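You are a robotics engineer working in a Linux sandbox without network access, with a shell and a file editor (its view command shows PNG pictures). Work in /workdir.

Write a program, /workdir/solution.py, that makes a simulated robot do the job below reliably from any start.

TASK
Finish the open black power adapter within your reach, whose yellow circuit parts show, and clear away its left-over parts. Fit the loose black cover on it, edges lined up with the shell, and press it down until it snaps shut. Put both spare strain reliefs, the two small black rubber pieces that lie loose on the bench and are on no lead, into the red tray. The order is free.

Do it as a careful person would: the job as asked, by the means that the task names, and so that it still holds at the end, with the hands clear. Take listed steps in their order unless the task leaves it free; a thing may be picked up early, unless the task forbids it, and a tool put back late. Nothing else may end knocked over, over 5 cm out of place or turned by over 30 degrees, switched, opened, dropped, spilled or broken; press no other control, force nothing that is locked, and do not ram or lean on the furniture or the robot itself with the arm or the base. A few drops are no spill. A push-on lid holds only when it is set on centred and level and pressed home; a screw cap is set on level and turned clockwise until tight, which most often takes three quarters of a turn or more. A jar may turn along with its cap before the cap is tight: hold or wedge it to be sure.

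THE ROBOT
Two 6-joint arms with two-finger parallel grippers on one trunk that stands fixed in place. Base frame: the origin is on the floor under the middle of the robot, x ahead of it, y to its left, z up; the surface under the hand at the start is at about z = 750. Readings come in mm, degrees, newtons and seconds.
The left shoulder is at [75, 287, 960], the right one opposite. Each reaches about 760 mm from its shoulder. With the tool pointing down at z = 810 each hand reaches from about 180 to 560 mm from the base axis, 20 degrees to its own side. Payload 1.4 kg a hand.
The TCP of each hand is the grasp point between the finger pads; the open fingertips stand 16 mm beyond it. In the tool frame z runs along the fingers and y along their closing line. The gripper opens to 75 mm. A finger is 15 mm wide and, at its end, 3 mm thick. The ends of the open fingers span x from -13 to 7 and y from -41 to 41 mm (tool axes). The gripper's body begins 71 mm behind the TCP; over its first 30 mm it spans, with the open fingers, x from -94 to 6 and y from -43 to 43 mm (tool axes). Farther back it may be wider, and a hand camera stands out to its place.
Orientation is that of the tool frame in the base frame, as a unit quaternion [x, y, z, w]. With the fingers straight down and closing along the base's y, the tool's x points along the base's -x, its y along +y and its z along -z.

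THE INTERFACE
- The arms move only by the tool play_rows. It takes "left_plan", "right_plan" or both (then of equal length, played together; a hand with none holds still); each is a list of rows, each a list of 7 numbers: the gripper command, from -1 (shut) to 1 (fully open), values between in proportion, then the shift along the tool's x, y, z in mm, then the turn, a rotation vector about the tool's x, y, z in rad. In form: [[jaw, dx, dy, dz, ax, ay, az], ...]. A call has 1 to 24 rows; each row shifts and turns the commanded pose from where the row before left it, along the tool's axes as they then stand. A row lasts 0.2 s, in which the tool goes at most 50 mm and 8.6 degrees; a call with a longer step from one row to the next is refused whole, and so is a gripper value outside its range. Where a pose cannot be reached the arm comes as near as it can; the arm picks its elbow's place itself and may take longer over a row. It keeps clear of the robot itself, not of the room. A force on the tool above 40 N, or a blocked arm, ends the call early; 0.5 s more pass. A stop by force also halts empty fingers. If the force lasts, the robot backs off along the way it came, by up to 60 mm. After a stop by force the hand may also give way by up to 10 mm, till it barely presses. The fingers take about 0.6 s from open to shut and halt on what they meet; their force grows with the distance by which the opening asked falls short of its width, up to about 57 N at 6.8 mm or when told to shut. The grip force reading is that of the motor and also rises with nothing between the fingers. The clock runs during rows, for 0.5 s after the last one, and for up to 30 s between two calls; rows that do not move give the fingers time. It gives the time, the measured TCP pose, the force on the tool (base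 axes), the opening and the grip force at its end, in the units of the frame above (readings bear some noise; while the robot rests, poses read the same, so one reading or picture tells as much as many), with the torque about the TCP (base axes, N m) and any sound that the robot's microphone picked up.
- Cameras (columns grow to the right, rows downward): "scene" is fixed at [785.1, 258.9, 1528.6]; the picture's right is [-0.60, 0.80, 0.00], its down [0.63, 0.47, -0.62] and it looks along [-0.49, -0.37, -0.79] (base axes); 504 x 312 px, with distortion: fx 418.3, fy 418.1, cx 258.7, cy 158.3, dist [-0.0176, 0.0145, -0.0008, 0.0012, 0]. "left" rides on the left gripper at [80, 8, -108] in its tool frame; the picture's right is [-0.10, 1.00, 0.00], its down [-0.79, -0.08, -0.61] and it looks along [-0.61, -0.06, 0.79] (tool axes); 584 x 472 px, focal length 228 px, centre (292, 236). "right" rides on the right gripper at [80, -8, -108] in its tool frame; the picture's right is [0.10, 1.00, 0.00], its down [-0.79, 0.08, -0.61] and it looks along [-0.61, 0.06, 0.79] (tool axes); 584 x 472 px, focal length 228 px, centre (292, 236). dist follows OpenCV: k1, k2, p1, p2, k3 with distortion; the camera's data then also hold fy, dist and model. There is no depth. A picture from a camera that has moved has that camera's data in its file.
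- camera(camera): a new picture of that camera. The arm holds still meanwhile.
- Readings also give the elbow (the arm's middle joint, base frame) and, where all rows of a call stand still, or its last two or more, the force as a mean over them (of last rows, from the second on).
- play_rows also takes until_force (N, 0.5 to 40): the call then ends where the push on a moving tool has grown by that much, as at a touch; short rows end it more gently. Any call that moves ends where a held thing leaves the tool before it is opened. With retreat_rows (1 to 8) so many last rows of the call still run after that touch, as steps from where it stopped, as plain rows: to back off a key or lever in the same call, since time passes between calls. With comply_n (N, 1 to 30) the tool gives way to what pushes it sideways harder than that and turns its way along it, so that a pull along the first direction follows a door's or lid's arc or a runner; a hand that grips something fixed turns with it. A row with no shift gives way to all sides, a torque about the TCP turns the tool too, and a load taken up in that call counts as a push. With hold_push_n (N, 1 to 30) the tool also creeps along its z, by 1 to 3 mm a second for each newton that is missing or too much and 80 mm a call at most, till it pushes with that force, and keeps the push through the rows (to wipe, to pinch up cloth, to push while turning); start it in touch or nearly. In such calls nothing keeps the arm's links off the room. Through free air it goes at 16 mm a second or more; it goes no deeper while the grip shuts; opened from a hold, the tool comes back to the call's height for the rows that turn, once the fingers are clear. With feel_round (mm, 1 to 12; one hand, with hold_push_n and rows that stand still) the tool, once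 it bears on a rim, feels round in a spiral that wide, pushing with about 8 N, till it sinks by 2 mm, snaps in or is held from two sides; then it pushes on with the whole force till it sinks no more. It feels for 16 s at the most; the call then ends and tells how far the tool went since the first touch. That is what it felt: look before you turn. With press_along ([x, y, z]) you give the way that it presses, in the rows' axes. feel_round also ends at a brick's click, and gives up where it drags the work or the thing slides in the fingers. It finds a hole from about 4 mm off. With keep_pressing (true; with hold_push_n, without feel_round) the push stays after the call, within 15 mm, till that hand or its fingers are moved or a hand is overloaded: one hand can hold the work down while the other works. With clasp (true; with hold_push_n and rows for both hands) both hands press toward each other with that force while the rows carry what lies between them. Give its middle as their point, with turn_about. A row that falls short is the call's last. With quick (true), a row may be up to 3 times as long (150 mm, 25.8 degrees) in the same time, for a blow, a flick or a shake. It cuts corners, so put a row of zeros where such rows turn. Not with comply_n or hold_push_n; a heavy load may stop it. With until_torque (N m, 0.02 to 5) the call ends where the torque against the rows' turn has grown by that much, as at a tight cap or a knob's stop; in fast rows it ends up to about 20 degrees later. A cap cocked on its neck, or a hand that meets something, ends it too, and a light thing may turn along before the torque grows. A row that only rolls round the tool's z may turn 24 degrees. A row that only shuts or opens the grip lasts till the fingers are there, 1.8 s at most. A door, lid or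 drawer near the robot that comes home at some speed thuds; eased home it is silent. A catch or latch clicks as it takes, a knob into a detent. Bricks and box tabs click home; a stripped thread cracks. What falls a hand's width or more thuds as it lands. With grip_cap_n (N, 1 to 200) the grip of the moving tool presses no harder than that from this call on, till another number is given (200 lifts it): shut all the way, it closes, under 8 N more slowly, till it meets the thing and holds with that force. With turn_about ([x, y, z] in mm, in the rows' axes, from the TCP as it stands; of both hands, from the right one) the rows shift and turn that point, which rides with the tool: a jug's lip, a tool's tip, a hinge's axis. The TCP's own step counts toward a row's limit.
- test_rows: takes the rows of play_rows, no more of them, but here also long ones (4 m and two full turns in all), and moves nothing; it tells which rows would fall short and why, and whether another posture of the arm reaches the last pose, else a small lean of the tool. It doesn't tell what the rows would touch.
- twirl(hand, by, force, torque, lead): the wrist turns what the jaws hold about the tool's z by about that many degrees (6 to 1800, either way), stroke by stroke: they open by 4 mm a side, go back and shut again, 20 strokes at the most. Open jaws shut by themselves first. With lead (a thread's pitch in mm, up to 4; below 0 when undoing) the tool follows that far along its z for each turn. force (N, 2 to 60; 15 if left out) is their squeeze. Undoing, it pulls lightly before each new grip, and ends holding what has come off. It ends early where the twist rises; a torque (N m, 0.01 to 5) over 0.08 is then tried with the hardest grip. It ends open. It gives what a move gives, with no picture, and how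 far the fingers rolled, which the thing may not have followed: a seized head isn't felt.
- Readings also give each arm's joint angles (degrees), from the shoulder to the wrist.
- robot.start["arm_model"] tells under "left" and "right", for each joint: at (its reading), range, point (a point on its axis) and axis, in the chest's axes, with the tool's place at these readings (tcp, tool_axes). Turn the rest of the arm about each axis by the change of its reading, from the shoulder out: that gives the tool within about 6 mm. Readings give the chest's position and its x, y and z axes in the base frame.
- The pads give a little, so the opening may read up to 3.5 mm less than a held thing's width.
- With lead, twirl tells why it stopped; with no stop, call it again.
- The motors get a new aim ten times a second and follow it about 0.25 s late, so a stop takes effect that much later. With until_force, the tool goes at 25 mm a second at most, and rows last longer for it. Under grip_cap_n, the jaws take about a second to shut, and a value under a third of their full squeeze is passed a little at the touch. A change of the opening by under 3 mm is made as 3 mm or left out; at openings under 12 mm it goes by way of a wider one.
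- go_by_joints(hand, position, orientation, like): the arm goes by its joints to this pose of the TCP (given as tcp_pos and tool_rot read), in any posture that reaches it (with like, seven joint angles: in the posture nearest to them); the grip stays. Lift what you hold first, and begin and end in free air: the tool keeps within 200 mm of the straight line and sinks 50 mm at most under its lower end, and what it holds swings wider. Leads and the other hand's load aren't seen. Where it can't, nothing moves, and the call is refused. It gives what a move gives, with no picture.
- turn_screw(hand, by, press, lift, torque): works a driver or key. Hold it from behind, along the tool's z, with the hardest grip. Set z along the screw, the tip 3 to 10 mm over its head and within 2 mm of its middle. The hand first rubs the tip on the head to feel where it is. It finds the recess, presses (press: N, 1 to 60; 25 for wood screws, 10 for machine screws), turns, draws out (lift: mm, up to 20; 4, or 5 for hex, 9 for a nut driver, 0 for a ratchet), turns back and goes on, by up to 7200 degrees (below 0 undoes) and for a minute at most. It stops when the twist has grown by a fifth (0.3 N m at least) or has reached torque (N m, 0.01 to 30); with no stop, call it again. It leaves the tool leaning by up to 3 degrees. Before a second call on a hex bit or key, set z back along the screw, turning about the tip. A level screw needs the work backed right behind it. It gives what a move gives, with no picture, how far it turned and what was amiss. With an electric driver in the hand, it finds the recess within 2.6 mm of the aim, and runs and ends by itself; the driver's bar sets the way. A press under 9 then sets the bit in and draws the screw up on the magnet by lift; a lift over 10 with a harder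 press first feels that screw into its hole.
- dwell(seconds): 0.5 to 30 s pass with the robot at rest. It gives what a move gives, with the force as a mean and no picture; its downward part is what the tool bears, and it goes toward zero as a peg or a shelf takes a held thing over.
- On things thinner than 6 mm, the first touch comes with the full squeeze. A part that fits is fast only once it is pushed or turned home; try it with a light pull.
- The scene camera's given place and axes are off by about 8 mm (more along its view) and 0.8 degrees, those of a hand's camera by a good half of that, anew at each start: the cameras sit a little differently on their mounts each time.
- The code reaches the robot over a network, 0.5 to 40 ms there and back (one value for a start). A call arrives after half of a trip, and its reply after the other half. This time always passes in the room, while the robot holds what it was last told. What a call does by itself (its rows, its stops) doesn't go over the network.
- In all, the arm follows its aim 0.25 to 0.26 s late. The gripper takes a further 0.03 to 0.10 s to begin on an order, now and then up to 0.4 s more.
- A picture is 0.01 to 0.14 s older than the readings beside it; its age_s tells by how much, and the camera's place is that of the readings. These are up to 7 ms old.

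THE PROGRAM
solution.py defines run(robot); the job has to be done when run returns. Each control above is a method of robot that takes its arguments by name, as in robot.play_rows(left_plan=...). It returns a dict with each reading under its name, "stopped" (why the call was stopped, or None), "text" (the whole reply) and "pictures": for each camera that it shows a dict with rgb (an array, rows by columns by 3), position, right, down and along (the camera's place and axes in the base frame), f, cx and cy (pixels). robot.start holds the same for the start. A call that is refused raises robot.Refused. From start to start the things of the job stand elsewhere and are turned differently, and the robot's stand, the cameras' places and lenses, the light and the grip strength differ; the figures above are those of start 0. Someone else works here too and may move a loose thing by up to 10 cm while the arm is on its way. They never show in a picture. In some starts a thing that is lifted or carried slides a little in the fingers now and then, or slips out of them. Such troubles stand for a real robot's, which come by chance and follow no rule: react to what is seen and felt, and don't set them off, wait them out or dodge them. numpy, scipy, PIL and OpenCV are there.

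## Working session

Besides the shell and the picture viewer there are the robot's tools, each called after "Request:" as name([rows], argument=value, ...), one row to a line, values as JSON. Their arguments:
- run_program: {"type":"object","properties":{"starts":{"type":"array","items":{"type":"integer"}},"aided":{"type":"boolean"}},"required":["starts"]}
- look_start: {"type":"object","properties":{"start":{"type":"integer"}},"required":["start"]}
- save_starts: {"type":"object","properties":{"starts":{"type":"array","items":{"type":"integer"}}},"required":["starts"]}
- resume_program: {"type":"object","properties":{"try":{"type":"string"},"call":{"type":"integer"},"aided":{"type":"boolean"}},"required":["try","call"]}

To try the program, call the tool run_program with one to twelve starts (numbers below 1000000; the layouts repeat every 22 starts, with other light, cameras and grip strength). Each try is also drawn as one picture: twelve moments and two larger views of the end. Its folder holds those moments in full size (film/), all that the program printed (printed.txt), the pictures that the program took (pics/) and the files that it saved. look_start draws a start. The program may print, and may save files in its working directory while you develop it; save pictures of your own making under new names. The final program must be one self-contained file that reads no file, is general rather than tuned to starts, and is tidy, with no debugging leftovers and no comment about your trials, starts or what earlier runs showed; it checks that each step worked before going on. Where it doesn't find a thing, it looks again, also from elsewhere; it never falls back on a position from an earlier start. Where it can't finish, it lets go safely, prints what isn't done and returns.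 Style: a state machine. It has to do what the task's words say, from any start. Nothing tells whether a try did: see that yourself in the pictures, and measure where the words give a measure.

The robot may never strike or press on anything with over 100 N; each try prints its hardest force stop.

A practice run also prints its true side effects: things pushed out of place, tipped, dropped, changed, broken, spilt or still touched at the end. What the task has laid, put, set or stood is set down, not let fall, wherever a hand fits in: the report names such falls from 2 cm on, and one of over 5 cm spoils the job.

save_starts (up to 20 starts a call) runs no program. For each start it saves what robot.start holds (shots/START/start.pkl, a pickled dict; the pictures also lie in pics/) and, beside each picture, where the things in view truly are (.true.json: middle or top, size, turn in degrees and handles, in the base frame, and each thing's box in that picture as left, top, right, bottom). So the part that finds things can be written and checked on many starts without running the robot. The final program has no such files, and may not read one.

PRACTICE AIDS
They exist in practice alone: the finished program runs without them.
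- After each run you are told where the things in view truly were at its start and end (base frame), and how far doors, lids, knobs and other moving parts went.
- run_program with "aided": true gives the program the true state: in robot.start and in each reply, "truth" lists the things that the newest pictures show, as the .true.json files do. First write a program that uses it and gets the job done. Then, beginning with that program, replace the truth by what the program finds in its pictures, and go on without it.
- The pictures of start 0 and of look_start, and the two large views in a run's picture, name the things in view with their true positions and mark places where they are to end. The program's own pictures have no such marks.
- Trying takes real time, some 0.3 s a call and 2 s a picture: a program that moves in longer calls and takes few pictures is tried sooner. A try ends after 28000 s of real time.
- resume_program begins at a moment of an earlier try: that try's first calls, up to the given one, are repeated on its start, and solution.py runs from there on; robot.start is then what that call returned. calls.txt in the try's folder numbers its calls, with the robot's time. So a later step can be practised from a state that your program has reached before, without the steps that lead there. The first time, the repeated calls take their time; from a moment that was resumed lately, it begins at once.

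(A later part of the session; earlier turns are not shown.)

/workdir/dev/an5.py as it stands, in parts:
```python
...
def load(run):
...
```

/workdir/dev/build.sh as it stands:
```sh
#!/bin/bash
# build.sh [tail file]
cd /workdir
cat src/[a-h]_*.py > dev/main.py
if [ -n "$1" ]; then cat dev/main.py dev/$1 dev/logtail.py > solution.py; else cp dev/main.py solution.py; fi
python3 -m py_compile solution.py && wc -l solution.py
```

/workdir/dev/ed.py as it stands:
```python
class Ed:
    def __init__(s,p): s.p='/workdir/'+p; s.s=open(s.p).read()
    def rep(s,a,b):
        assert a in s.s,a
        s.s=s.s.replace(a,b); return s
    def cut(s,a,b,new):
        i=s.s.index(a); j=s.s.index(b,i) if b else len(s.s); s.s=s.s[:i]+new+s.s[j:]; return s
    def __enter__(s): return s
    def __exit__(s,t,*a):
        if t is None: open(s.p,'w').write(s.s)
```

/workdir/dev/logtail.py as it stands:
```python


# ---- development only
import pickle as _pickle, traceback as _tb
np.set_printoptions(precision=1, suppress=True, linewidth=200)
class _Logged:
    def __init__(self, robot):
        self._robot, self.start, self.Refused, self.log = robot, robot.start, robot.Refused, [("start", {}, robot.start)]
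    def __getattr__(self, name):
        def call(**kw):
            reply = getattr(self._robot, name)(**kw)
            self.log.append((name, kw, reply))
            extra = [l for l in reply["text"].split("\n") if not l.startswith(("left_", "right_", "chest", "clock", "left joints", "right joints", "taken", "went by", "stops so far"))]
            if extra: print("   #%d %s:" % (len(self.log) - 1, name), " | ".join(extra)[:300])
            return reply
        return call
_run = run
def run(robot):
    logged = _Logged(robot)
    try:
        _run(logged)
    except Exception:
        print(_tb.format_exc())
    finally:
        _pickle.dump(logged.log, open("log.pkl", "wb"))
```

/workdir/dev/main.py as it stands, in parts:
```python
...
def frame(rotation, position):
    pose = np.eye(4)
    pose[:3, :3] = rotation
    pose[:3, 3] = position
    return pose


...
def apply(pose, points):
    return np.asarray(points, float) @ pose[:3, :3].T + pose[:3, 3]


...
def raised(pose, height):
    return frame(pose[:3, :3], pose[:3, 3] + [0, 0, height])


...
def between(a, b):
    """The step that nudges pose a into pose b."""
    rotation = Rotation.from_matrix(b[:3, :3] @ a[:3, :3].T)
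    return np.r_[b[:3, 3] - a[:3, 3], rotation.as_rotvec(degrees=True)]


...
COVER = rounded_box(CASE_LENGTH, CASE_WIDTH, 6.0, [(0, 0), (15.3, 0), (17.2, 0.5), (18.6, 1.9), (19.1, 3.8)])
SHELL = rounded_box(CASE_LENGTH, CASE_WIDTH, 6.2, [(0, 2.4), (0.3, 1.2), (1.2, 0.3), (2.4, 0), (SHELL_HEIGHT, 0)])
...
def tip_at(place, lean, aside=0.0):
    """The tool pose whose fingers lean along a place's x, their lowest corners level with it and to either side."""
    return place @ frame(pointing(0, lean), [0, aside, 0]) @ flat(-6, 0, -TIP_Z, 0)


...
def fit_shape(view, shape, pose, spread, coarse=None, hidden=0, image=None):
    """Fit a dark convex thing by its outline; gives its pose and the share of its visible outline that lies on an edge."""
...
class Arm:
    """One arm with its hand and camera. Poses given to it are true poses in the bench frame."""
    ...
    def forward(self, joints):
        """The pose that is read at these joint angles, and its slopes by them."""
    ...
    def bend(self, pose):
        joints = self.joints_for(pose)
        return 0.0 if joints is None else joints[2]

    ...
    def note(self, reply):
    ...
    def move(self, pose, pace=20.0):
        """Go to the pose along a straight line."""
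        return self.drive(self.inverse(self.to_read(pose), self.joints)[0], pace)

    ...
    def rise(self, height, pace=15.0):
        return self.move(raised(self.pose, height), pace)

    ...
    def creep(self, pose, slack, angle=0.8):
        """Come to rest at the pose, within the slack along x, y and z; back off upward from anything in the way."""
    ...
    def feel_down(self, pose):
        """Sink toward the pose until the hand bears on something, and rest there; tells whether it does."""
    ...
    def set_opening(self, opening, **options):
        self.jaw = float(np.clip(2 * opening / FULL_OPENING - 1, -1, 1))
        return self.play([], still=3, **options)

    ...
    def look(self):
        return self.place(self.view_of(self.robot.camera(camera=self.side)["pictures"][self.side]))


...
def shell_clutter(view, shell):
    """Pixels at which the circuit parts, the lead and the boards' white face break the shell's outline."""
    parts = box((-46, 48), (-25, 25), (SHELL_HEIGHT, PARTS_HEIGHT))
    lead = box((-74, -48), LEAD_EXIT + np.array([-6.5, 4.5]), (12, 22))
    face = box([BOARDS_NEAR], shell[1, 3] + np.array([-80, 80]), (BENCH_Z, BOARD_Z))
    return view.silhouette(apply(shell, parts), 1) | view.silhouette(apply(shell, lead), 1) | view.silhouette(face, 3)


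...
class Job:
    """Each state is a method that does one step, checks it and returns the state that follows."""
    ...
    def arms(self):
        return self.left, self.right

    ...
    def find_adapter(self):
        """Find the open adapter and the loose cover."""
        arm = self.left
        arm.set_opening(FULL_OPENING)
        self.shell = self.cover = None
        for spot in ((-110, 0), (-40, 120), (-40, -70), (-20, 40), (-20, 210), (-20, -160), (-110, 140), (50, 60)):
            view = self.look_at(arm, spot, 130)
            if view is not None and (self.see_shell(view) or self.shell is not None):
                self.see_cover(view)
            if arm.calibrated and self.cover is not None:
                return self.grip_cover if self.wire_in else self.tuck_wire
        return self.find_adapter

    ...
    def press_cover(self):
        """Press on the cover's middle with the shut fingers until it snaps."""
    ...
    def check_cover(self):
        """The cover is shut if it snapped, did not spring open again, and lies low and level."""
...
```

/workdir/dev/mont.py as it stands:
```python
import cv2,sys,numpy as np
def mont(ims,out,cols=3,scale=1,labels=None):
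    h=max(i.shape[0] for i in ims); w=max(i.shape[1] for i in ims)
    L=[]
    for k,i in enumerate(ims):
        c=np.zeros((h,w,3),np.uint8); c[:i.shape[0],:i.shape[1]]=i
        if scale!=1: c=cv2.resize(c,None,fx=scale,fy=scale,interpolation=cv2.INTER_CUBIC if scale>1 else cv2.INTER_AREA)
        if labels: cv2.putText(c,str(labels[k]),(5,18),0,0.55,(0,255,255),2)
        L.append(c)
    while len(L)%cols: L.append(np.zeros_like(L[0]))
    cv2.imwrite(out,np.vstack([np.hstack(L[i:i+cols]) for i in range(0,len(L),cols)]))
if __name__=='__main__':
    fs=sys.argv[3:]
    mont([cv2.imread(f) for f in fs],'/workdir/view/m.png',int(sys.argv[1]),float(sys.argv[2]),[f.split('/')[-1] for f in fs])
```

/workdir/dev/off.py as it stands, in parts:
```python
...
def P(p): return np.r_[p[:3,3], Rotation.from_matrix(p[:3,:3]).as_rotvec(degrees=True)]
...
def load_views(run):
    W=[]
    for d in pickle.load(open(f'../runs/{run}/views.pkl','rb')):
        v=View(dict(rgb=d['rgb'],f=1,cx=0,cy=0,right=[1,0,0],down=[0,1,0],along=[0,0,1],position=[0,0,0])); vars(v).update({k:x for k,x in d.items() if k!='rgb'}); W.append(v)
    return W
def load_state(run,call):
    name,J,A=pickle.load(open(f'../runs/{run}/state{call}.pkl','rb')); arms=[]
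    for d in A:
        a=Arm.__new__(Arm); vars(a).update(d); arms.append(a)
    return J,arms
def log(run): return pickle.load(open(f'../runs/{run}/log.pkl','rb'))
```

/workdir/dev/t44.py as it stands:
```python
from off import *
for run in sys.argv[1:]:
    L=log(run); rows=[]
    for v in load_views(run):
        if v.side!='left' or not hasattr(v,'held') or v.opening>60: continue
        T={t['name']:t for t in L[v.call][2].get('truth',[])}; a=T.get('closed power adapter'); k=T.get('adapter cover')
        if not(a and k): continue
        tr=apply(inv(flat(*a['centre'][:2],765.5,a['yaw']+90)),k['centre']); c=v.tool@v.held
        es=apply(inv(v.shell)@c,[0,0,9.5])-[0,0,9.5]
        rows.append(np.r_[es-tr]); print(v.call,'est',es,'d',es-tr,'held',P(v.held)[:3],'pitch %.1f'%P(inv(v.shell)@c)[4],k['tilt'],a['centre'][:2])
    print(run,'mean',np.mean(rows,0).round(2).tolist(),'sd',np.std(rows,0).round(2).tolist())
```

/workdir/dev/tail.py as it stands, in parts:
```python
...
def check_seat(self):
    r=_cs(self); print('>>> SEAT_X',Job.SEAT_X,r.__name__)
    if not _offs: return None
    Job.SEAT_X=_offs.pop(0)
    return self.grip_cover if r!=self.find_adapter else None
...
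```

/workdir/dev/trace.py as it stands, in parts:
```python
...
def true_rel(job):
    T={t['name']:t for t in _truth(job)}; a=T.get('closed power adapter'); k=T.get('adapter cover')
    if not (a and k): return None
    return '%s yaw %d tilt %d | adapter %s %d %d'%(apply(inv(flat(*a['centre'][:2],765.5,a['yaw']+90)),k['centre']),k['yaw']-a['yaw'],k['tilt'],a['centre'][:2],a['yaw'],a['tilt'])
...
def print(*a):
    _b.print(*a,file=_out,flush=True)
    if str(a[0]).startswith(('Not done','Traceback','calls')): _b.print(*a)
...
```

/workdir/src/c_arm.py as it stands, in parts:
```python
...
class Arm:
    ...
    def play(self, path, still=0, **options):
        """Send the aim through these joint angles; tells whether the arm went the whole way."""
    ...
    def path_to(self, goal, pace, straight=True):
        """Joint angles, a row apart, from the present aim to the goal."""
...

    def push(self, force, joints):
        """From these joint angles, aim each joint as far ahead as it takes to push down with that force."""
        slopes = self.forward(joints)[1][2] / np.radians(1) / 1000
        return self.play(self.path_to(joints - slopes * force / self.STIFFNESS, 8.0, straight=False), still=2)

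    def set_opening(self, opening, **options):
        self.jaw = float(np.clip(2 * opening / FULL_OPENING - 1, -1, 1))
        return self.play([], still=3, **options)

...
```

View /workdir/view/m.png

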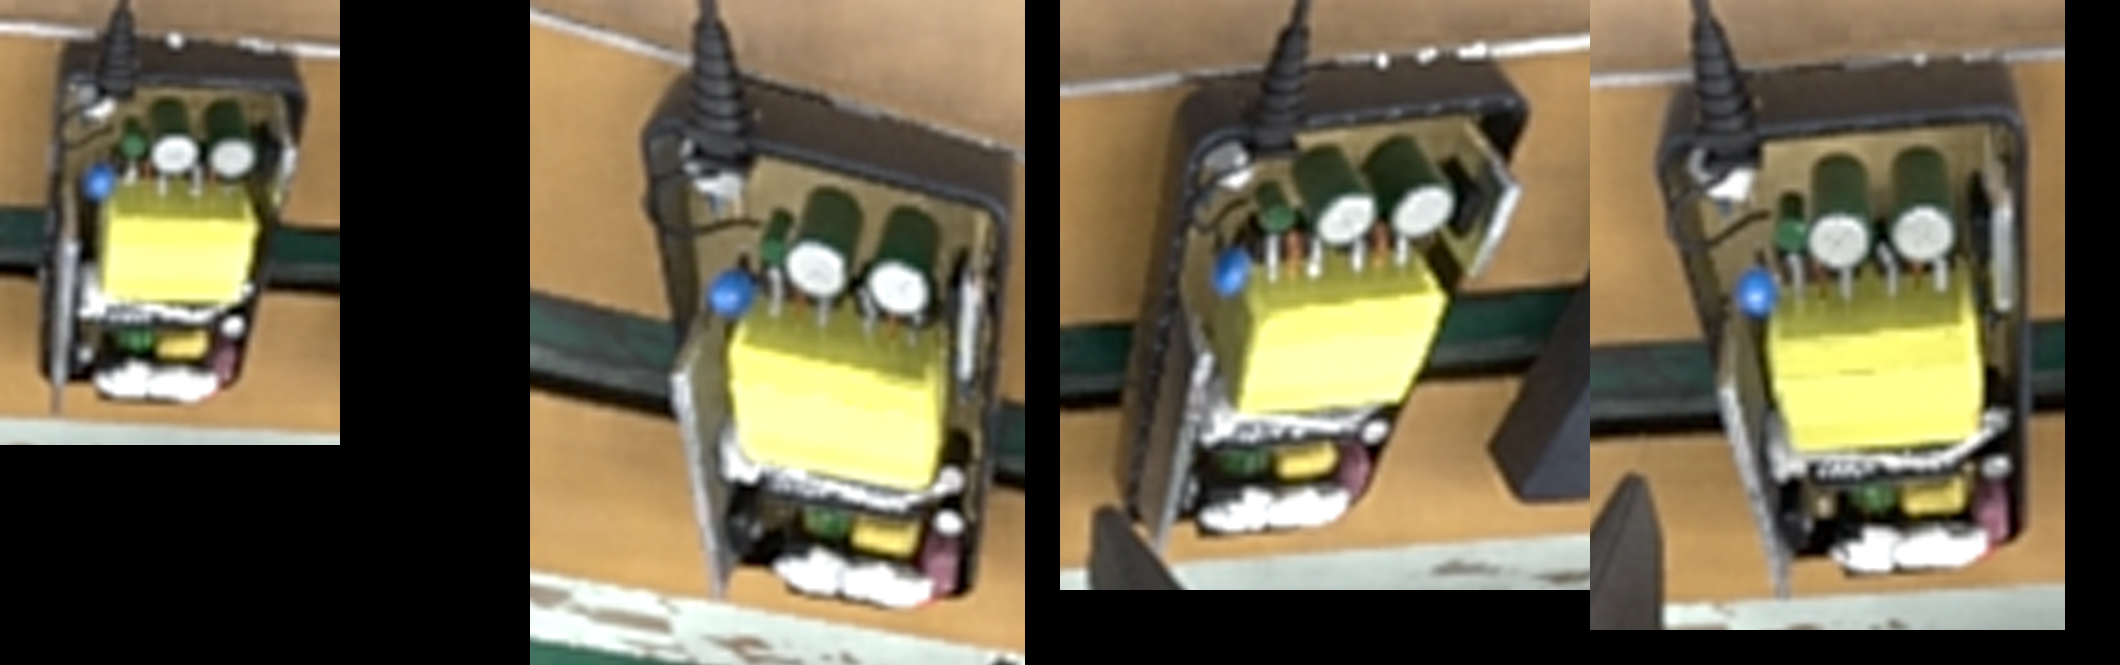

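```bash
cd /workdir/dev; ls ../runs/043_start7/state*.pkl | sed 's/.*state//;s/.pkl//' | sort -n | tr '\n' ' '; cat > res.py <<'EOF'
import glob as _glob
def resumed(robot,run,call=None):
    if call is None:
        clocks={int(l.split()[0]):float(l.split()[1]) for l in open(f'/workdir/runs/{run}/calls.txt') if l[0].isdigit()}
        calls=[int(f.split('state')[-1][:-4]) for f in _glob.glob(f'/workdir/runs/{run}/state*.pkl')]
        call=min(calls,key=lambda c:abs(clocks.get(c,0)-robot.start['clock']))
    name,J,A=_pickle.load(open(f'/workdir/runs/{run}/state{call}.pkl','rb')); print('resumed at',call,name)
    job=Job.__new__(Job); vars(job).update(J); job.robot=robot; arms=[]
    for d in A:
        a=Arm.__new__(Arm); vars(a).update(d); a.robot=robot; arms.append(a)
    job.left,job.right=arms; job.views={a:[] for a in arms}
    return job,getattr(job,name)
EOF
cat > x23.py <<'EOF'
_push=Arm.push
def push(s,f,j):
    r=_push(s,f,j); v=s.look(); print('  push',f,r,'F',s.force,'tip',apply(inv(JOB.shell)@s.pose,[6,0,16]),s.sounds,true_rel(JOB)); return r
Arm.push=push
def _run0(robot):
    global JOB
    JOB,_=resumed(robot,'043_start7'); JOB.check_seat(); JOB.press_cover(); JOB.check_cover()
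EOF
cat trace.py res.py x23.py > tail.py; ./build.sh tail.py
```

```text
6 13 41 63 75 109 110 131 189 214 215 240 268 315 316 342 412 441 442 462 522 565 566 593 613 632 651 670 689 708 727 746 765 784 1619 solution.py
```

Request:
resume_program(try="043_start7", call=109, aided=true)

```text
start 7: the program ran to its end; ended at 129 s after 41 calls; force stops 0; side effects: none; picture: runs/044_start7/film.png
truly, at the start (base frame, mm): closed power adapter middle [489.0, -57.0, 772.0], turned -133.0 degrees; spare strain relief middle [384.0, 80.0, 754.0], turned 86.0 degrees; red reject tray middle [589.0, -187.0, 775.0], turned -133.0 degrees; spare strain relief middle [387.0, -232.0, 760.0], turned 160.0 degrees; white rag middle [220.0, -202.0, 762.0], its own corners [[306.0, -182.0, 760.0], [252.0, -208.0, 753.0], [191.0, -297.0, 758.0], [138.0, -111.0, 742.0]], 49% lying open; output lead middle [420.0, 28.0, 756.0]; strain relief middle [435.0, -29.0, 773.0], turned -133.0 degrees; coiled lead middle [471.0, 109.0, 755.0], turned 47.0 degrees; plug lead middle [496.0, 155.0, 752.0]; white rag middle [366.0, -435.0, 764.0], its own corners [[446.0, -399.0, 755.0], [387.0, -423.0, 751.0], [265.0, -493.0, 753.0], [365.0, -313.0, 751.0]], 40% lying open; adapter cover middle [559.0, 7.0, 765.0], turned -135.0 degrees; barrel plug middle [547.0, 189.0, 755.0], turned -135.0 degrees
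truly, at the end (base frame, mm): closed power adapter middle [488.0, -57.0, 772.0], turned -133.0 degrees; spare strain relief middle [384.0, 80.0, 754.0], turned 86.0 degrees; red reject tray middle [589.0, -187.0, 775.0], turned -133.0 degrees; spare strain relief middle [387.0, -232.0, 760.0], turned 160.0 degrees; adapter cover middle [488.0, -57.0, 785.0], turned -133.0 degrees; strain relief middle [435.0, -29.0, 773.0], turned -133.0 degrees; output lead middle [419.0, 28.0, 756.0]; coiled lead middle [471.0, 109.0, 755.0], turned 47.0 degrees; plug lead middle [496.0, 155.0, 752.0]; white rag middle [366.0, -435.0, 764.0], its own corners [[446.0, -399.0, 755.0], [387.0, -423.0, 751.0], [265.0, -493.0, 753.0], [365.0, -313.0, 751.0]], 40% lying open; barrel plug middle [547.0, 189.0, 755.0], turned -135.0 degrees; white rag middle [220.0, -202.0, 762.0], its own corners [[306.0, -182.0, 760.0], [252.0, -208.0, 753.0], [191.0, -297.0, 758.0], [138.0, -111.0, 742.0]], 49% lying open; aluminium profile middle [707.0, -311.0, 770.0], turned -133.0 degrees
calls 42 pictures 5
```

Request:
resume_program(try="043_start7", call=315, aided=true)

```text
start 7: the program ran to its end; ended at 285 s after 45 calls; force stops 0; side effects: none; picture: runs/045_start7/film.png
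truly, at the start (base frame, mm): closed power adapter middle [489.0, -57.0, 772.0], turned -133.0 degrees; spare strain relief middle [384.0, 80.0, 754.0], turned 86.0 degrees; red reject tray middle [589.0, -187.0, 775.0], turned -133.0 degrees; spare strain relief middle [387.0, -232.0, 760.0], turned 160.0 degrees; white rag middle [220.0, -202.0, 762.0], its own corners [[306.0, -182.0, 760.0], [252.0, -208.0, 753.0], [191.0, -297.0, 758.0], [138.0, -111.0, 742.0]], 49% lying open; output lead middle [420.0, 28.0, 756.0]; strain relief middle [435.0, -29.0, 773.0], turned -133.0 degrees; coiled lead middle [471.0, 109.0, 755.0], turned 47.0 degrees; plug lead middle [496.0, 155.0, 752.0]; white rag middle [366.0, -435.0, 764.0], its own corners [[446.0, -399.0, 755.0], [387.0, -423.0, 751.0], [265.0, -493.0, 753.0], [365.0, -313.0, 751.0]], 40% lying open; adapter cover middle [559.0, 7.0, 765.0], turned -135.0 degrees; barrel plug middle [547.0, 189.0, 755.0], turned -135.0 degrees
truly, at the end (base frame, mm): closed power adapter middle [487.0, -55.0, 772.0], turned -134.0 degrees; spare strain relief middle [384.0, 80.0, 754.0], turned 86.0 degrees; red reject tray middle [589.0, -187.0, 775.0], turned -133.0 degrees; spare strain relief middle [387.0, -232.0, 760.0], turned 160.0 degrees; adapter cover middle [487.0, -55.0, 787.0], turned -133.0 degrees; strain relief middle [434.0, -27.0, 774.0], turned -133.0 degrees; output lead middle [418.0, 29.0, 756.0]; coiled lead middle [471.0, 109.0, 755.0], turned 47.0 degrees; plug lead middle [496.0, 155.0, 752.0]; white rag middle [366.0, -435.0, 764.0], its own corners [[446.0, -399.0, 755.0], [387.0, -423.0, 751.0], [265.0, -493.0, 753.0], [365.0, -313.0, 751.0]], 40% lying open; barrel plug middle [547.0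, 189.0, 755.0], turned -135.0 degrees; white rag middle [220.0, -202.0, 762.0], its own corners [[306.0, -182.0, 760.0], [252.0, -208.0, 753.0], [191.0, -297.0, 758.0], [138.0, -111.0, 742.0]], 49% lying open; aluminium profile middle [707.0, -311.0, 770.0], turned -133.0 degrees
calls 46 pictures 6
```

```bash
cd /workdir; cut -c1-200 runs/044_start7/trace.txt runs/045_start7/trace.txt
```

```text
resumed at 109 check_seat
== check_seat #0
  #1 on shell [-1.2  0.  22.6  0.  -2.4 -0.1] truth [-1.4  0.  23.5] yaw 0 tilt 1 | adapter [488.0, -57.0] -133 0
== press_cover #1
  feel True tip z 794.0
  push 10 True F [-2.5 -0.4  8.1] tip [ 2.1 -0.  39.3] [] [-0.   0.  19.5] yaw 0 tilt 0 | adapter [488.0, -57.0] -133 0
   #35 play_rows: stopped in row 11 (left hand): the arm was blocked (hand on something outside); the commanded pose is now the measured one
  push 20 False F [ 1.6 -0.7  0.8] tip [ 8.8  0.4 42.5] [] [-0.   0.  19.5] yaw 0 tilt 0 | adapter [488.0, -57.0] -133 0
  push 0 True F [-0.6  0.8  0.2] tip [ 2.9  0.4 39.7] [] [-0.   0.  19.5] yaw 0 tilt 0 | adapter [488.0, -57.0] -133 0
== check_cover #40
  #41 on shell [ 0.3 -0.5 18.7  0.3 -0.7 -0.3] truth [-0.   0.  19.5] yaw 0 tilt 0 | adapter [488.0, -57.0] -133 0
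calls 42 pictures 5
resumed at 315 check_seat
== check_seat #0
  #1 on shell [ 0.2 -2.9 20.9 -2.6 -3.1 -0.2] truth [-0.   0.  21.5] yaw 1 tilt 4 | adapter [487.0, -55.0] -134 0
== press_cover #1
  feel True tip z 796.5
  push 10 True F [-0.6  0.1  9.2] tip [-1.3 -1.4 41.3] [] [-0.   0.  21.5] yaw 1 tilt 4 | adapter [487.0, -55.0] -134 0
  push 20 True F [ 1.6  0.1 18.6] tip [-1.4 -1.9 41.2] [] [-0.   0.  21.5] yaw 1 tilt 3 | adapter [487.0, -55.0] -134 0
   #39 play_rows: stopped in row 9 (left hand): the arm was blocked (hand on something outside); the commanded pose is now the measured one
  push 28 False F [-1.1 -1.1  3.5] tip [ 1.  -1.3 40.4] [] [-0.   0.  21.5] yaw 1 tilt 4 | adapter [487.0, -55.0] -134 0
  push 0 True F [-6.8 -0.4  0.5] tip [-1.3 -0.9 41.5] [] [-0.   0.  21.5] yaw 1 tilt 4 | adapter [487.0, -55.0] -134 0
== check_cover #44
  #45 on shell [ 0.3 -1.8 20.8 -2.2 -3.1 -0.4] truth [-0.   0.  21.5] yaw 1 tilt 4 | adapter [487.0, -55.0] -134 0
calls 46 pictures 6
```

```bash
cd /workdir/dev; cat > t46.py <<'EOF'
from off import *
for run,c0 in (('044_start7',109),('045_start7',315)):
    J,(a,_)=load_state('043_start7',c0); L=log(run); aim=a.forward(a.aim)[0]
    for i,(n,k,r) in enumerate(L):
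        if n!='play_rows': continue
        for row in k['left_plan']: aim=aim@frame(Rotation.from_rotvec(row[4:]).as_matrix(),row[1:4])
        a.note(r)
        if i>len(L)-16: print(i,len(k['left_plan']),'lead',between(a.read_pose,aim),'F',a.force,'q',a.joints,r['stopped'] and 'STOP')
        if r['stopped']: aim=a.read_pose
EOF
python3 t46.py | cut -c1-190; grep -l "snap" ../runs/*/printed.txt | tr '\n' ' '
```

```text
27 1 lead [-3.1 -0.5 -9.9 -0.3  0.9 -0.1] F [-6.2 -1.2  2. ] q [39.  51.9 70.7 25.6 87.1 -3.2] None
28 1 lead [ -5.4  -0.9 -13.6  -0.3   1.4  -0.1] F [-11.9  -1.6   3.4] q [39.  52.  70.5 25.4 87.2 -3.2] None
29 1 lead [ -6.2  -0.7 -13.1  -0.3   1.7  -0. ] F [-0.1  0.8  2.9] q [39.  52.3 70.9 24.7 87.1 -3.2] None
30 1 lead [ -6.6  -0.8 -16.2  -0.3   1.8  -0. ] F [ 1.3 -0.4  4. ] q [38.9 52.4 71.  24.6 87.1 -3.2] None
31 1 lead [ -7.9  -0.9 -19.6  -0.3   2.1  -0. ] F [-3.8 -0.   6.3] q [39.1 52.4 70.9 24.6 87.2 -3.2] None
32 1 lead [ 0.  -0.4 -1.3  0.1  0.1 -0. ] F [3.2 0.6 0.1] q [39.  52.3 70.9 24.7 87.1 -3.2] None
33 11 lead [-44.4  -4.1 -50.1  -1.   10.7   0.2] F [-2.5 -0.4  8.1] q [39.  52.5 70.9 25.1 87.2 -3.3] None
35 11 lead [-100.6   -9.3  -96.1   -2.    23.3    0.1] F [ 1.6 -0.7  0.8] q [39.  52.3 71.  23.9 87.2 -3.2] STOP
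37 3 lead [-0.2 -0.5  0.3 -0.1  0.1 -0.1] F [-0.6  0.8  0.2] q [39.  52.3 71.  24.6 87.2 -3.2] None
39 3 lead [ 9.2  0.9 18.6  0.3 -3.2  0.3] F [ 3.7  1.2 -1.9] q [39.1 50.6 67.  32.5 87.2 -3.2] None
40 3 lead [ 8.9  0.1 19.4  0.3 -3.2  0.3] F [0.1 0.6 0. ] q [39.  50.8 67.  32.4 87.2 -3.3] None
31 1 lead [ -5.3   0.9 -16.7  -0.    1.6   0.2] F [-0.6 -1.   3.9] q [38.8 51.7 71.5 25.3 86.8 -3.5] None
32 1 lead [ -6.4   1.1 -20.   -0.    1.9   0.2] F [-4.2 -0.1  4.7] q [38.8 51.7 71.5 25.2 86.8 -3.5] None
33 1 lead [ -7.5   0.8 -23.3  -0.    2.3   0.2] F [ 0.1 -1.   6.4] q [38.7 51.7 71.6 25.2 86.8 -3.5] None
34 1 lead [-0.3  0.6 -1.1  0.1 -0.   0.1] F [-10.   -2.1   0.2] q [38.8 51.7 71.3 25.5 86.7 -3.5] None
35 11 lead [-42.4  -3.2 -49.8  -0.8  10.2   0.2] F [-0.6  0.1  9.2] q [38.8 51.9 71.1 26.4 86.7 -3.6] None
37 11 lead [-89.5  -7.3 -87.9  -1.8  20.6   0.3] F [ 1.6  0.1 18.6] q [38.9 52.  71.7 26.5 86.9 -3.6] None
39 9 lead [-138.5  -11.9 -119.6   -2.4   31.3    0.1] F [-1.1 -1.1  3.5] q [38.8 51.6 71.8 25.1 86.7 -3.4] STOP
41 3 lead [ 2.2  0.2  0.4  0.1 -0.4 -0.1] F [-6.8 -0.4  0.5] q [38.7 51.6 71.5 25.8 86.7 -3.4] None
43 3 lead [12.2  0.4 25.2  0.3 -4.2  0.3] F [ 1.5 -0.4 -2.8] q [38.8 50.6 67.7 34.  86.8 -3.5] None
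44 3 lead [11.7  0.4 23.3  0.3 -4.   0.3] F [-1.2 -0.1 -2. ] q [38.8 50.4 67.7 34.  86.8 -3.5] None
../runs/016_start3/printed.txt ../runs/017_start3/printed.txt ../runs/020_start3/printed.txt ../runs/030_start3/printed.txt ../runs/033_start0/printed.txt ../runs/041_start1/printed.txt ../runs/043_start2/printed.txt ../runs/043_start7/printed.txt 
```

```bash
cd /workdir/dev; cat > x23.py <<'EOF'
def _run0(robot):
    job,_=resumed(robot,'043_start7'); job.check_seat(); arm=job.left
    for lean in range(0,31,5): print(lean,'bend',arm.bend(tip_at(raised(job.shell,40),lean)))
    lean=[l for l in range(0,41) if arm.bend(tip_at(raised(job.shell,40),l))>42][0]
    om=lambda z: tip_at(raised(job.shell,z),lean)
    arm.set_opening(0,grip_cap_n=20); arm.move(om(60)); arm.look(); arm.creep(om(50),[2,1.5,2.5],2); arm.look()
    print('lean',lean,'tip',apply(inv(job.shell)@arm.pose,[6,0,16]))
    arm.feel_down(om(30)); touch=arm.joints
    for f in (10,15,18,21,24,27,30,33):
        r=arm.push(f,touch); lead=between(arm.read_pose,arm.forward(arm.aim)[0])
        print('  push',f,r,'F',arm.force,'lead',lead,'tip',apply(inv(job.shell)@arm.pose,[6,0,16]),arm.sounds)
        if not r: break
    arm.push(0,touch); arm.rise(35); arm.set_opening(75); job.check_cover()
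EOF
cat trace.py res.py x23.py > tail.py; ./build.sh tail.py
```

```text
1625 solution.py
```

Request:
resume_program(try="043_start7", call=109, aided=true)

```text
start 7: the program ran to its end; ended at 124 s after 31 calls; force stops 0; side effects: none; picture: runs/046_start7/film.png
truly, at the start (base frame, mm): closed power adapter middle [489.0, -57.0, 772.0], turned -133.0 degrees; spare strain relief middle [384.0, 80.0, 754.0], turned 86.0 degrees; red reject tray middle [589.0, -187.0, 775.0], turned -133.0 degrees; spare strain relief middle [387.0, -232.0, 760.0], turned 160.0 degrees; white rag middle [220.0, -202.0, 762.0], its own corners [[306.0, -182.0, 760.0], [252.0, -208.0, 753.0], [191.0, -297.0, 758.0], [138.0, -111.0, 742.0]], 49% lying open; output lead middle [420.0, 28.0, 756.0]; strain relief middle [435.0, -29.0, 773.0], turned -133.0 degrees; coiled lead middle [471.0, 109.0, 755.0], turned 47.0 degrees; plug lead middle [496.0, 155.0, 752.0]; white rag middle [366.0, -435.0, 764.0], its own corners [[446.0, -399.0, 755.0], [387.0, -423.0, 751.0], [265.0, -493.0, 753.0], [365.0, -313.0, 751.0]], 40% lying open; adapter cover middle [559.0, 7.0, 765.0], turned -135.0 degrees; barrel plug middle [547.0, 189.0, 755.0], turned -135.0 degrees
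truly, at the end (base frame, mm): closed power adapter middle [488.0, -57.0, 772.0], turned -133.0 degrees; spare strain relief middle [384.0, 80.0, 754.0], turned 86.0 degrees; red reject tray middle [589.0, -187.0, 775.0], turned -133.0 degrees; spare strain relief middle [387.0, -232.0, 760.0], turned 160.0 degrees; adapter cover middle [488.0, -57.0, 785.0], turned -133.0 degrees; strain relief middle [435.0, -29.0, 773.0], turned -133.0 degrees; output lead middle [419.0, 28.0, 756.0]; coiled lead middle [471.0, 109.0, 755.0], turned 47.0 degrees; plug lead middle [496.0, 155.0, 752.0]; white rag middle [366.0, -435.0, 764.0], its own corners [[446.0, -399.0, 755.0], [387.0, -423.0, 751.0], [265.0, -493.0, 753.0], [365.0, -313.0, 751.0]], 40% lying open; barrel plug middle [547.0, 189.0, 755.0], turned -135.0 degrees; white rag middle [220.0, -202.0, 762.0], its own corners [[306.0, -182.0, 760.0], [252.0, -208.0, 753.0], [191.0, -297.0, 758.0], [138.0, -111.0, 742.0]], 49% lying open; aluminium profile middle [707.0, -311.0, 770.0], turned -133.0 degrees
calls 32 pictures 4
```

```bash
cd /workdir; cut -c1-200 runs/046_start7/trace.txt
```

```text
resumed at 109 check_seat
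== check_seat #0
  #1 on shell [-1.2 -0.  22.5 -0.  -2.4 -0.1] truth [-1.4  0.  23.5] yaw 0 tilt 1 | adapter [488.0, -57.0] -133 0
0 bend 0.0
5 bend 0.0
10 bend 0.0
15 bend 0.0
20 bend 0.0
25 bend 50.43668792650419
30 bend 64.03440406201327
  creep failed [  2.3   0.6 -15.6   0.1  -0.3   0.1] F-0.6
lean 23 tip [-2.5 -0.5 64.8]
  feel True tip z 799.2
  push 10 True F [ 3.7  0.4 10.2] lead [-27.7  -3.1 -41.8  -0.7   7.4  -0.1] tip [-9.3 -0.  40.3] []
  push 15 True F [ 1.3  0.1 14.8] lead [-43.3  -4.4 -61.1  -1.1  11.2   0. ] tip [-9.9  0.  39. ] []
  push 18 True F [-0.1 -0.  16.9] lead [-52.5  -5.5 -72.3  -1.2  13.4  -0. ] tip [-10.8   0.3  38.4] []
  push 21 True F [-3.  -1.  18.7] lead [-62.   -6.3 -82.9  -1.5  15.7   0. ] tip [-11.8   0.3  37.6] []
  push 24 True F [-2.7 -1.1 22.8] lead [-71.8  -6.9 -92.4  -1.6  17.8   0. ] tip [-12.7   0.   36.2] []
  push 27 True F [ 0.4 -0.5 24.2] lead [ -81.1   -7.5 -101.2   -1.8   19.6    0. ] tip [-14.5  -0.3  34.6] []
   #27 play_rows: stopped in row 4 (left hand): the arm was blocked (hand on something outside); the commanded pose is now the measured one
  push 30 False F [0.5 0.2 1. ] lead [0. 0. 0. 0. 0. 0.] tip [-10.1  -0.5  38.9] []
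== check_cover #30
  #31 on shell [-0.3 -1.4 18.5 -0.8 -1.7 -0. ] truth [-0.   0.  19.5] yaw 0 tilt 1 | adapter [488.0, -57.0] -133 0
calls 32 pictures 4
```

```bash
cd /workdir; for r in 016_start3 017_start3 020_start3 030_start3; do echo "--- $r"; grep -n -B9 -A4 "snap" runs/$r/printed.txt | cut -c1-210 | head -24; done
```

```text
--- 016_start3
22-  look slip [-0.   0.1 -0. ] 0.66 shell [ 0.   0.1 -0. ] 0.98 rel [ 1.9  0.2 23.2  0.2 -0.8 -0. ]
23-10 [ 1.5 -0.1 22.   0.2 -0.6 -0. ] [-3.6 -0.6  7.8] [-0.26, -0.19, 0.02]
24-  look slip [ 0.  -0.  -0.1] 0.73 shell [ 0.  -0.3  0. ] 1.00 rel [ 1.9  0.2 23.1  0.2 -0.9  0. ]
25-15 [ 0.9 -0.2 21.4  0.2 -0.7 -0. ] [-2.1  0.6 12.6] [-0.14, 0.02, -0.02]
26-  look slip [ 0.1  0.  -0.2] 0.71 shell [-0.  -0.3  0. ] 0.93 rel [ 1.9  0.2 23.   0.3 -1.1  0. ]
27-20 [ 0.5 -0.2 21.8  0.1 -0.6  0. ] [-2.7  0.3 18.1] [-0.32, -0.15, -0.03]
28-  look slip [-0.   0.  -0.1] 0.69 shell [ 0.  -0.4 -0. ] 0.93 rel [ 1.8  0.1 22.9  0.2 -1.1  0.1]
29-25 [-0.7 -0.4 19.6 -0.3 -0.6  0.3] [ 0.8  1.1 21.9] [-0.29, -0.04, -0.01]
30-  look slip [-0.   0.  -0.1] 0.64 shell [-0.  -0.4 -0. ] 0.91 rel [ 1.8 -0.  22.7 -0.2 -1.2  0.3]
31:   #47 play_rows: heard: snap
32-30 [-0.5 -0.1 16.6 -0.3 -0.8  0.1] [ 0.9  0.5 24.5] [-0.12, -0.06, 0.05]
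33-  look slip [-0.3  1.2  1.5] 0.53 shell [0. 0. 0.] 0.00 rel [-0.3 -0.1 18.6 -0.2  0.5  0.5]
34-   #50 play_rows: heard: pop
--- 017_start3
1-10 True [-0.5 -0.5  8.9] [483.1, 10.0, 800.2]
2-20 True [-1.8  0.3 17.9] [481.1, 10.7, 797.2]
3:   #3 play_rows: heard: snap
4-25 True [ 0.3  0.1 20.3] [478.6, 12.7, 790.3]
5-  look 0.57 rel [ 0.3 -1.3 17.5 -0.5  0.9 -0.1] [([489.0, 13.0, 772.0], 0, [756.0, 788.0]), ([489.0, 13.0, 784.0], 1, [774.0, 794.0])]
6-30 True [ 2.9  0.1 26.8] [477.3, 13.9, 787.6]
7-  look 0.52 rel [-0.1 -1.1 18.6  0.2  0.2  0.2] [([489.0, 13.0, 772.0], 0, [756.0, 788.0]), ([489.0, 13.0, 784.0], 0, [774.0, 794.0])]
--- 020_start3
1-[-19.    0.2 776.1   0.3  -0.3   2.1] 0.7590361445783133
2-lean 9
3-1 [ 2.2  0.4  1.4  0.3 -0.5 -0. ] [11.2  2.9  4.8] [434  43 773] t1 [768 778] [487  14 772] t0 [756 788] [487  14 785] t1 [775 795]
4-5 [ 1.8  0.4  1.2  0.3 -0.4 -0. ] [-6.6 -0.6  1.5] [434  43 773] t1 [769 778] [487  14 772] t0 [756 788] [487  15 785] t1 [775 795]
5-10 [ 1.8  0.4  0.8  0.6 -0.4 -0.1] [4.4 1.7 8.3] [434  43 773] t4 [768 778] [487  14 772] t0 [756 788] [487  15 785] t1 [775 795]
6-15 [ 1.7  0.3  0.6  0.6 -0.5 -0. ] [ 3.   0.8 13.4] [434  43 773] t4 [768 778] [487  14 772] t0 [756 788] [487  15 785] t1 [775 795]
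7:   #15 play_rows: heard: snap
8-20 [ 1.9  0.2 -0.3  0.7 -0.3 -0. ] [-3.3 -1.1 16.6] [434  42 773] t7 [767 778] [487  14 772] t0 [756 788] [487  15 784] t1 [774 794]
9-25 [ 2.   0.4 -0.5  0.9 -0.4 -0.1] [-1.9 -1.3 20.6] [434  42 773] t11 [767 778] [487  15 772] t0 [756 788] [487  15 784] t0 [774 794]
10-30 [ 2.   0.2 -0.6  1.  -0.5 -0.1] [-2.  -0.1 25.3] [434  42 773] t12 [767 778] [487  15 772] t0 [756 788] [487  15 784] t0 [774 794]
11-10 [ 2.   0.6 -0.2  0.9 -0.2 -0.1] [-5.6 -1.2  7.6] [434  42 773] t13 [767 778] [487  15 772] t0 [756 788] [487  15 784] t0 [774 794]
--- 030_start3
3-7
4-  look slip [-0.1 -0.1 -0.1] 0.75 shell [-0.  1. -0.] 0.98 rel [-0.1 -0.9 26.   0.2  0.3 -0. ]
5-15
6-  look slip [-0.   0.   0.1] 0.75 shell [ 0.   0.4 -0. ] 0.98 rel [-0.2 -0.7 25.8  0.2  0.4  0. ]
7-CALL low 57
8-[430  37 773] t1 [769 778] [485  12 772] t0 [756 788] [485  12 787] t4 [774 801]
9-free [-0.2 -0.3 22.1 -2.4 -2.7 -0.2] 0.6644518272425249 [430  37 773] t1 [769 778] [485  12 772] t0 [756 788] [485  12 787] t4 [774 801]
10-touch [ 1.1  0.5 40.9]
11-10 [-0.   0.9 38.3] [-11.4  -3.3   7.8] [430  37 773] t4 [768 778] [485  12 772] t0 [756 788] [484  12 787] t4 [774 800]
12:   #82 play_rows: heard: snap
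13-20 [-0.1 -0.8 32.5] [ 3.3  0.6 17.1] [430  37 773] t1 [769 778] [485  12 772] t0 [756 788] [485  12 784] t0 [774 793]
14-28 [-1.9 -0.5 29.2] [ 2.3  0.3 24.7] [430  37 774] t1 [769 778] [485  12 772] t0 [756 788] [485  12 784] t0 [774 793]
15-[430  37 774] t1 [769 778] [485  12 772] t0 [756 788] [485  12 784] t0 [774 793]
16-free [-0.4  0.4 18.4  0.2 -0.1 -0.2] 0.6953125
```

```bash
cd /workdir/dev; cat > e1.py <<'EOF'
from ed import Ed
with Ed('src/c_arm.py') as e:
    e.cut("    def push(self, force, joints):","    def set_opening",'''    def push(self, force, joints):
        """From these joint angles, aim each joint as far ahead as it takes to push down with that force."""
        pose, slopes = self.forward(joints)
        way = np.r_[0.4 * pose[:2, 2], -1]       # a little along the fingers, where the arm is stiffer
        torques = force * way @ slopes[:3] / np.radians(1) / 1000
        return self.play(self.path_to(joints + torques / self.STIFFNESS, 8.0, straight=False), still=2)

''')
EOF
python3 e1.py; cat > x23.py <<'EOF'
def _run0(robot):
    job,_=resumed(robot,'043_start7'); job.check_seat(); arm=job.left
    lean=29
    om=lambda z: tip_at(raised(job.shell,z),lean)
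    arm.set_opening(0,grip_cap_n=20); arm.move(om(58)); arm.look(); arm.creep(om(50),[2,1.5,2.5],2); arm.look()
    print('lean',lean,'tip',apply(inv(job.shell)@arm.pose,[6,0,16]))
    arm.feel_down(om(30)); touch=arm.joints
    for f in (10,15,20,24,27,30,33,36):
        r=arm.push(f,touch); lead=between(arm.read_pose,arm.forward(arm.aim)[0])
        print('  push',f,r,'F',arm.force,'lead',lead,'tip',apply(inv(job.shell)@arm.pose,[6,0,16]),arm.sounds)
        if not r: break
    arm.push(0,touch); arm.rise(35); arm.set_opening(75); job.check_cover()
EOF
cat trace.py res.py x23.py > tail.py; ./build.sh tail.py
```

```text
1626 solution.py
```

Request:
resume_program(try="043_start7", call=109, aided=true)

```text
start 7: the program ran to its end; ended at 131 s after 40 calls; force stops 0; side effects: none; picture: runs/047_start7/film.png
truly, at the start (base frame, mm): closed power adapter middle [489.0, -57.0, 772.0], turned -133.0 degrees; spare strain relief middle [384.0, 80.0, 754.0], turned 86.0 degrees; red reject tray middle [589.0, -187.0, 775.0], turned -133.0 degrees; spare strain relief middle [387.0, -232.0, 760.0], turned 160.0 degrees; white rag middle [220.0, -202.0, 762.0], its own corners [[306.0, -182.0, 760.0], [252.0, -208.0, 753.0], [191.0, -297.0, 758.0], [138.0, -111.0, 742.0]], 49% lying open; output lead middle [420.0, 28.0, 756.0]; strain relief middle [435.0, -29.0, 773.0], turned -133.0 degrees; coiled lead middle [471.0, 109.0, 755.0], turned 47.0 degrees; plug lead middle [496.0, 155.0, 752.0]; white rag middle [366.0, -435.0, 764.0], its own corners [[446.0, -399.0, 755.0], [387.0, -423.0, 751.0], [265.0, -493.0, 753.0], [365.0, -313.0, 751.0]], 40% lying open; adapter cover middle [559.0, 7.0, 765.0], turned -135.0 degrees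; barrel plug middle [547.0, 189.0, 755.0], turned -135.0 degrees
truly, at the end (base frame, mm): closed power adapter middle [488.0, -57.0, 772.0], turned -133.0 degrees; spare strain relief middle [384.0, 80.0, 754.0], turned 86.0 degrees; red reject tray middle [589.0, -187.0, 775.0], turned -133.0 degrees; spare strain relief middle [387.0, -232.0, 760.0], turned 160.0 degrees; adapter cover middle [488.0, -57.0, 784.0], turned -133.0 degrees; strain relief middle [435.0, -29.0, 773.0], turned -132.0 degrees; output lead middle [419.0, 28.0, 756.0]; coiled lead middle [471.0, 109.0, 755.0], turned 47.0 degrees; plug lead middle [496.0, 155.0, 752.0]; white rag middle [366.0, -435.0, 764.0], its own corners [[446.0, -399.0, 755.0], [387.0, -423.0, 751.0], [265.0, -493.0, 753.0], [365.0, -313.0, 751.0]], 40% lying open; barrel plug middle [547.0, 189.0, 755.0], turned -135.0 degrees; white rag middle [220.0, -202.0, 762.0], its own corners [[306.0, -182.0, 760.0], [252.0, -208.0, 753.0], [191.0, -297.0, 758.0], [138.0, -111.0, 742.0]], 49% lying open; aluminium profile middle [707.0, -311.0, 770.0], turned -133.0 degrees
calls 41 pictures 4
```

```bash
cd /workdir; cut -c1-200 runs/047_start7/trace.txt
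```

```text
resumed at 109 check_seat
== check_seat #0
  #1 on shell [-1.2 -0.  22.5 -0.1 -2.4 -0.1] truth [-1.4  0.  23.5] yaw 0 tilt 1 | adapter [488.0, -57.0] -133 0
lean 29 tip [-1.7 -0.3 51.2]
  feel True tip z 800.7
  push 10 True F [-4.  -0.7  7.7] lead [-24.   -2.7 -37.8  -0.6   6.1   0. ] tip [-3.8 -0.7 37.8] []
  push 15 True F [ 2.   0.7 13. ] lead [-38.7  -4.1 -57.2  -1.    9.8   0.1] tip [-4.  -0.9 36.4] []
  push 20 True F [-2.   0.7 17.3] lead [-54.   -6.1 -75.9  -1.2  13.   -0. ] tip [-4.8 -0.7 35.2] []
   #33 play_rows: heard: snap
  push 24 True F [-2.3 -1.1 21.2] lead [-66.4  -7.9 -89.3  -1.5  15.4   0. ] tip [-5.7 -0.3 33.6] ['snap']
  push 27 True F [-3.7  0.1 24.1] lead [-76.   -8.3 -99.3  -1.6  17.5   0.1] tip [-6.5 -0.9 32.7] ['snap']
  push 30 True F [-5.6  0.2 25.7] lead [ -84.3   -8.9 -106.6   -1.8   19.1    0.1] tip [-8.9 -1.4 29.5] ['snap']
   #36 play_rows: stopped in row 4 (left hand): the arm was blocked (hand on something outside); the commanded pose is now the measured one
  push 33 False F [1.4 0.8 3. ] lead [0. 0. 0. 0. 0. 0.] tip [-3.4 -0.7 37.5] ['snap']
== check_cover #39
  #40 on shell [ 0.7 -0.7 17.2  0.  -1.5 -0.1] truth [-0.   0.  18.5] yaw 0 tilt 0 | adapter [488.0, -57.0] -133 0
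calls 41 pictures 4
```

```bash
cd /workdir/dev; cat > t47.py <<'EOF'
from off import *
import glob
for run in sys.argv[1:]:
    calls=sorted(int(f.split('state')[-1][:-4]) for f in glob.glob(f'../runs/{run}/state*.pkl'))
    names={c:pickle.load(open(f'../runs/{run}/state{c}.pkl','rb'))[0] for c in calls}
    c0=[c for c in calls if names[c]=='grip_cover'][0]; c1=calls[calls.index(c0)+1]
    J,A=load_state(run,c1); W=load_views(run); print(run,'held',P(J['held'])[:3])
    for v in W:
        if c0<v.call<=c1:
            c,s=fit_shape(v,COVER,J['cover'],[5,5,5,.3,.3,3],[2,3,1,0,0,1]); c2,s2=fit_shape(v,COVER,J['cover'],[5,5,0,0,0,3],[2,3,0,0,0,1])
            print('  ',v.call,'eye z %.0f'%(v.pose[2,3]-756),'free',P(c)-[0,0,756,0,0,0],'%.2f'%s,'fixed',P(c2)[:2],'%.2f'%s2,'held',P(inv(v.tool)@c2)[:3])
    for v in [v for v in W if 13<v.call<=c0][1::2]:
        c,s=fit_shape(v,SHELL,v.shell,[5,5,5,0,0,3],None,shell_clutter(v,v.shell)); print('   shell',v.call,P(c)[:3]-[0,0,756])
    for v in [v for v in W if v.call>c1 and hasattr(v,'held')][:2]: print('   hover',v.call,P(v.held)[:3])
EOF
python3 t47.py 043_start7 043_start2 041_start0 041_start1 | cut -c1-170; python3 t44.py 041_start0 042_start0 | head -12| cut -c1-150
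```

```text
043_start7 held [ 0.4 -0.2 23.6]
   46 eye z 129 free [-11.3   2.6  -0.8  -0.   -0.3  -0. ] 0.90 fixed [-11.8   2.7] 0.88 held [30.3 -4.3 73.1]
   48 eye z 98 free [-11.6   1.6  -0.2   0.   -0.2   0. ] 0.92 fixed [-11.9   1.6] 0.91 held [12.6 -2.1 46.8]
   63 eye z 71 free [-11.9   1.5   0.4   0.   -0.1   0.1] 0.81 fixed [-11.6   1.5] 0.81 held [ 0.4 -0.2 24.1]
   shell 19 [-15.5 -92.5  -0.6]
   shell 32 [-16.  -91.6  -0. ]
   shell 41 [-15.8 -90.5   0.1]
   hover 66 [ 0.2 -0.2 23.9]
   hover 75 [ 0.2 -0.3 23.9]
043_start2 held [ 1.1 -0.1 22.9]
   49 eye z 126 free [-12.1 125.8   0.1   0.    0.1  -0. ] 0.89 fixed [-11.9 125.8] 0.89 held [29.6 -5.3 70.7]
   51 eye z 95 free [-12.5 124.6   0.5   0.    0.   -0.1] 0.90 fixed [-12.  124.6] 0.89 held [12.7 -2.4 44.9]
   71 eye z 69 free [-12.9 125.1   0.9  -0.   -0.   -0.1] 0.74 fixed [-11.9 125.3] 0.62 held [ 0.7  0.1 24.2]
   shell 19 [-16.6  30.    1.1]
   shell 38 [-16.8  31.1   1.2]
   shell 44 [-16.8  31.7   1.3]
   hover 74 [ 0.9 -0.1 22.8]
   hover 80 [ 0.7 -0.2 22.8]
041_start0 held [ 0.8 -0.2 22. ]
   51 eye z 132 free [-12.7  94.9   1.3  -0.    0.2  -0. ] 0.90 fixed [-11.9  94.9] 0.88 held [29.4  1.2 70.2]
   53 eye z 102 free [-13.2  96.1   1.5  -0.    0.3   0. ] 0.91 fixed [-11.9  95.6] 0.72 held [10.8  0.6 45.1]
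   71 eye z 77 free [-13.8  95.6   1.8   0.    0.2   0. ] 0.80 fixed [-11.7  96.1] 0.56 held [-0.2  0.4 24.5]
   shell 19 [-17.2  -2.2   2.1]
   shell 40 [-17.4  -1.4   2.2]
   shell 46 [-17.4  -1.7   2.8]
   hover 74 [ 0.8 -0.2 22.2]
   hover 89 [ 0.5 -0.2 22. ]
041_start1 held [ 2.3 -0.1 23.3]
   57 eye z 111 free [-12.8  44.    1.   -0.    0.2  -0. ] 0.90 fixed [-11.9  43.9] 0.78 held [36.4 -2.1 66.8]
   59 eye z 83 free [-13.3  44.2   1.3  -0.    0.1   0. ] 0.77 fixed [-11.9  43.8] 0.61 held [17.7 -0.7 44.9]
   75 eye z 57 free [-14.5  44.    1.6  -0.   -0.   -0. ] 0.68 fixed [-12.1  44.8] 0.52 held [ 1.4  0.6 26. ]
   shell 19 [-16.8 -53.5   1.2]
   shell 35 [-17.3 -55.    1.6]
   shell 52 [-17.4 -52.3   2. ]
   hover 78 [ 2.6 -0.2 23.2]
   hover 96 [ 2.6 -0.1 23.2]
74 est [-0.7 -0.8 44.3] d [-0.6  0.6  1.8] held [ 0.8 -0.2 22.2] pitch 0.8 0 [489.0, 14.0]
89 est [ 0.  -0.9 38.4] d [-1.4  0.5  1.9] held [ 0.5 -0.2 22. ] pitch -0.8 1 [489.0, 14.0]
103 est [-0.9 -1.3 26.7] d [-2.3  0.2  2.2] held [-0.9 -0.3 21.7] pitch -13.3 0 [489.0, 14.0]
123 est [ 5.6 -4.  27.8] d [-1.4 -2.4  7.3] held [-2.8 -0.2 16.8] pitch -10.6 3 [490.0, 13.0]
148 est [10.  -2.9 33.6] d [ 2.3 -2.   9.1] held [-3.9 -0.2 14.8] pitch -5.4 8 [492.0, 12.0]
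175 est [18.1 -0.7 33.2] d [ 3.3 -1.1  8.7] held [-3.8 -0.1 15.6] pitch -3.2 9 [492.0, 12.0]
185 est [10.  -1.2 36.1] d [ 2.3 -0.3  7.6] held [-3.  -0.3 15.7] pitch -4.0 10 [492.0, 12.0]
188 est [ 1.7 -0.3 50.6] d [3.8 0.4 7.1] held [-3.  -0.1 16.8] pitch 4.6 13 [492.0, 12.0]
218 est [-5.2 -1.6 43.2] d [-0.9 -0.3  1.7] held [-2.4 -0.1 21.8] pitch 0.8 0 [492.0, 12.0]
228 est [ 0.6 -1.  39. ] d [-1.5 -0.3  1.5] held [-2.3 -0.1 21.8] pitch -0.4 1 [492.0, 12.0]
241 est [-0.1 -1.2 26. ] d [-2.2 -0.5  1.5] held [-3.7 -0.2 22.4] pitch -10.7 1 [492.0, 12.0]
260 est [10.6 -3.9 23.3] d [ 5.7 -1.6  1.8] held [-3.9 -0.2 21.2] pitch -11.2 1 [498.0, 7.0]
```

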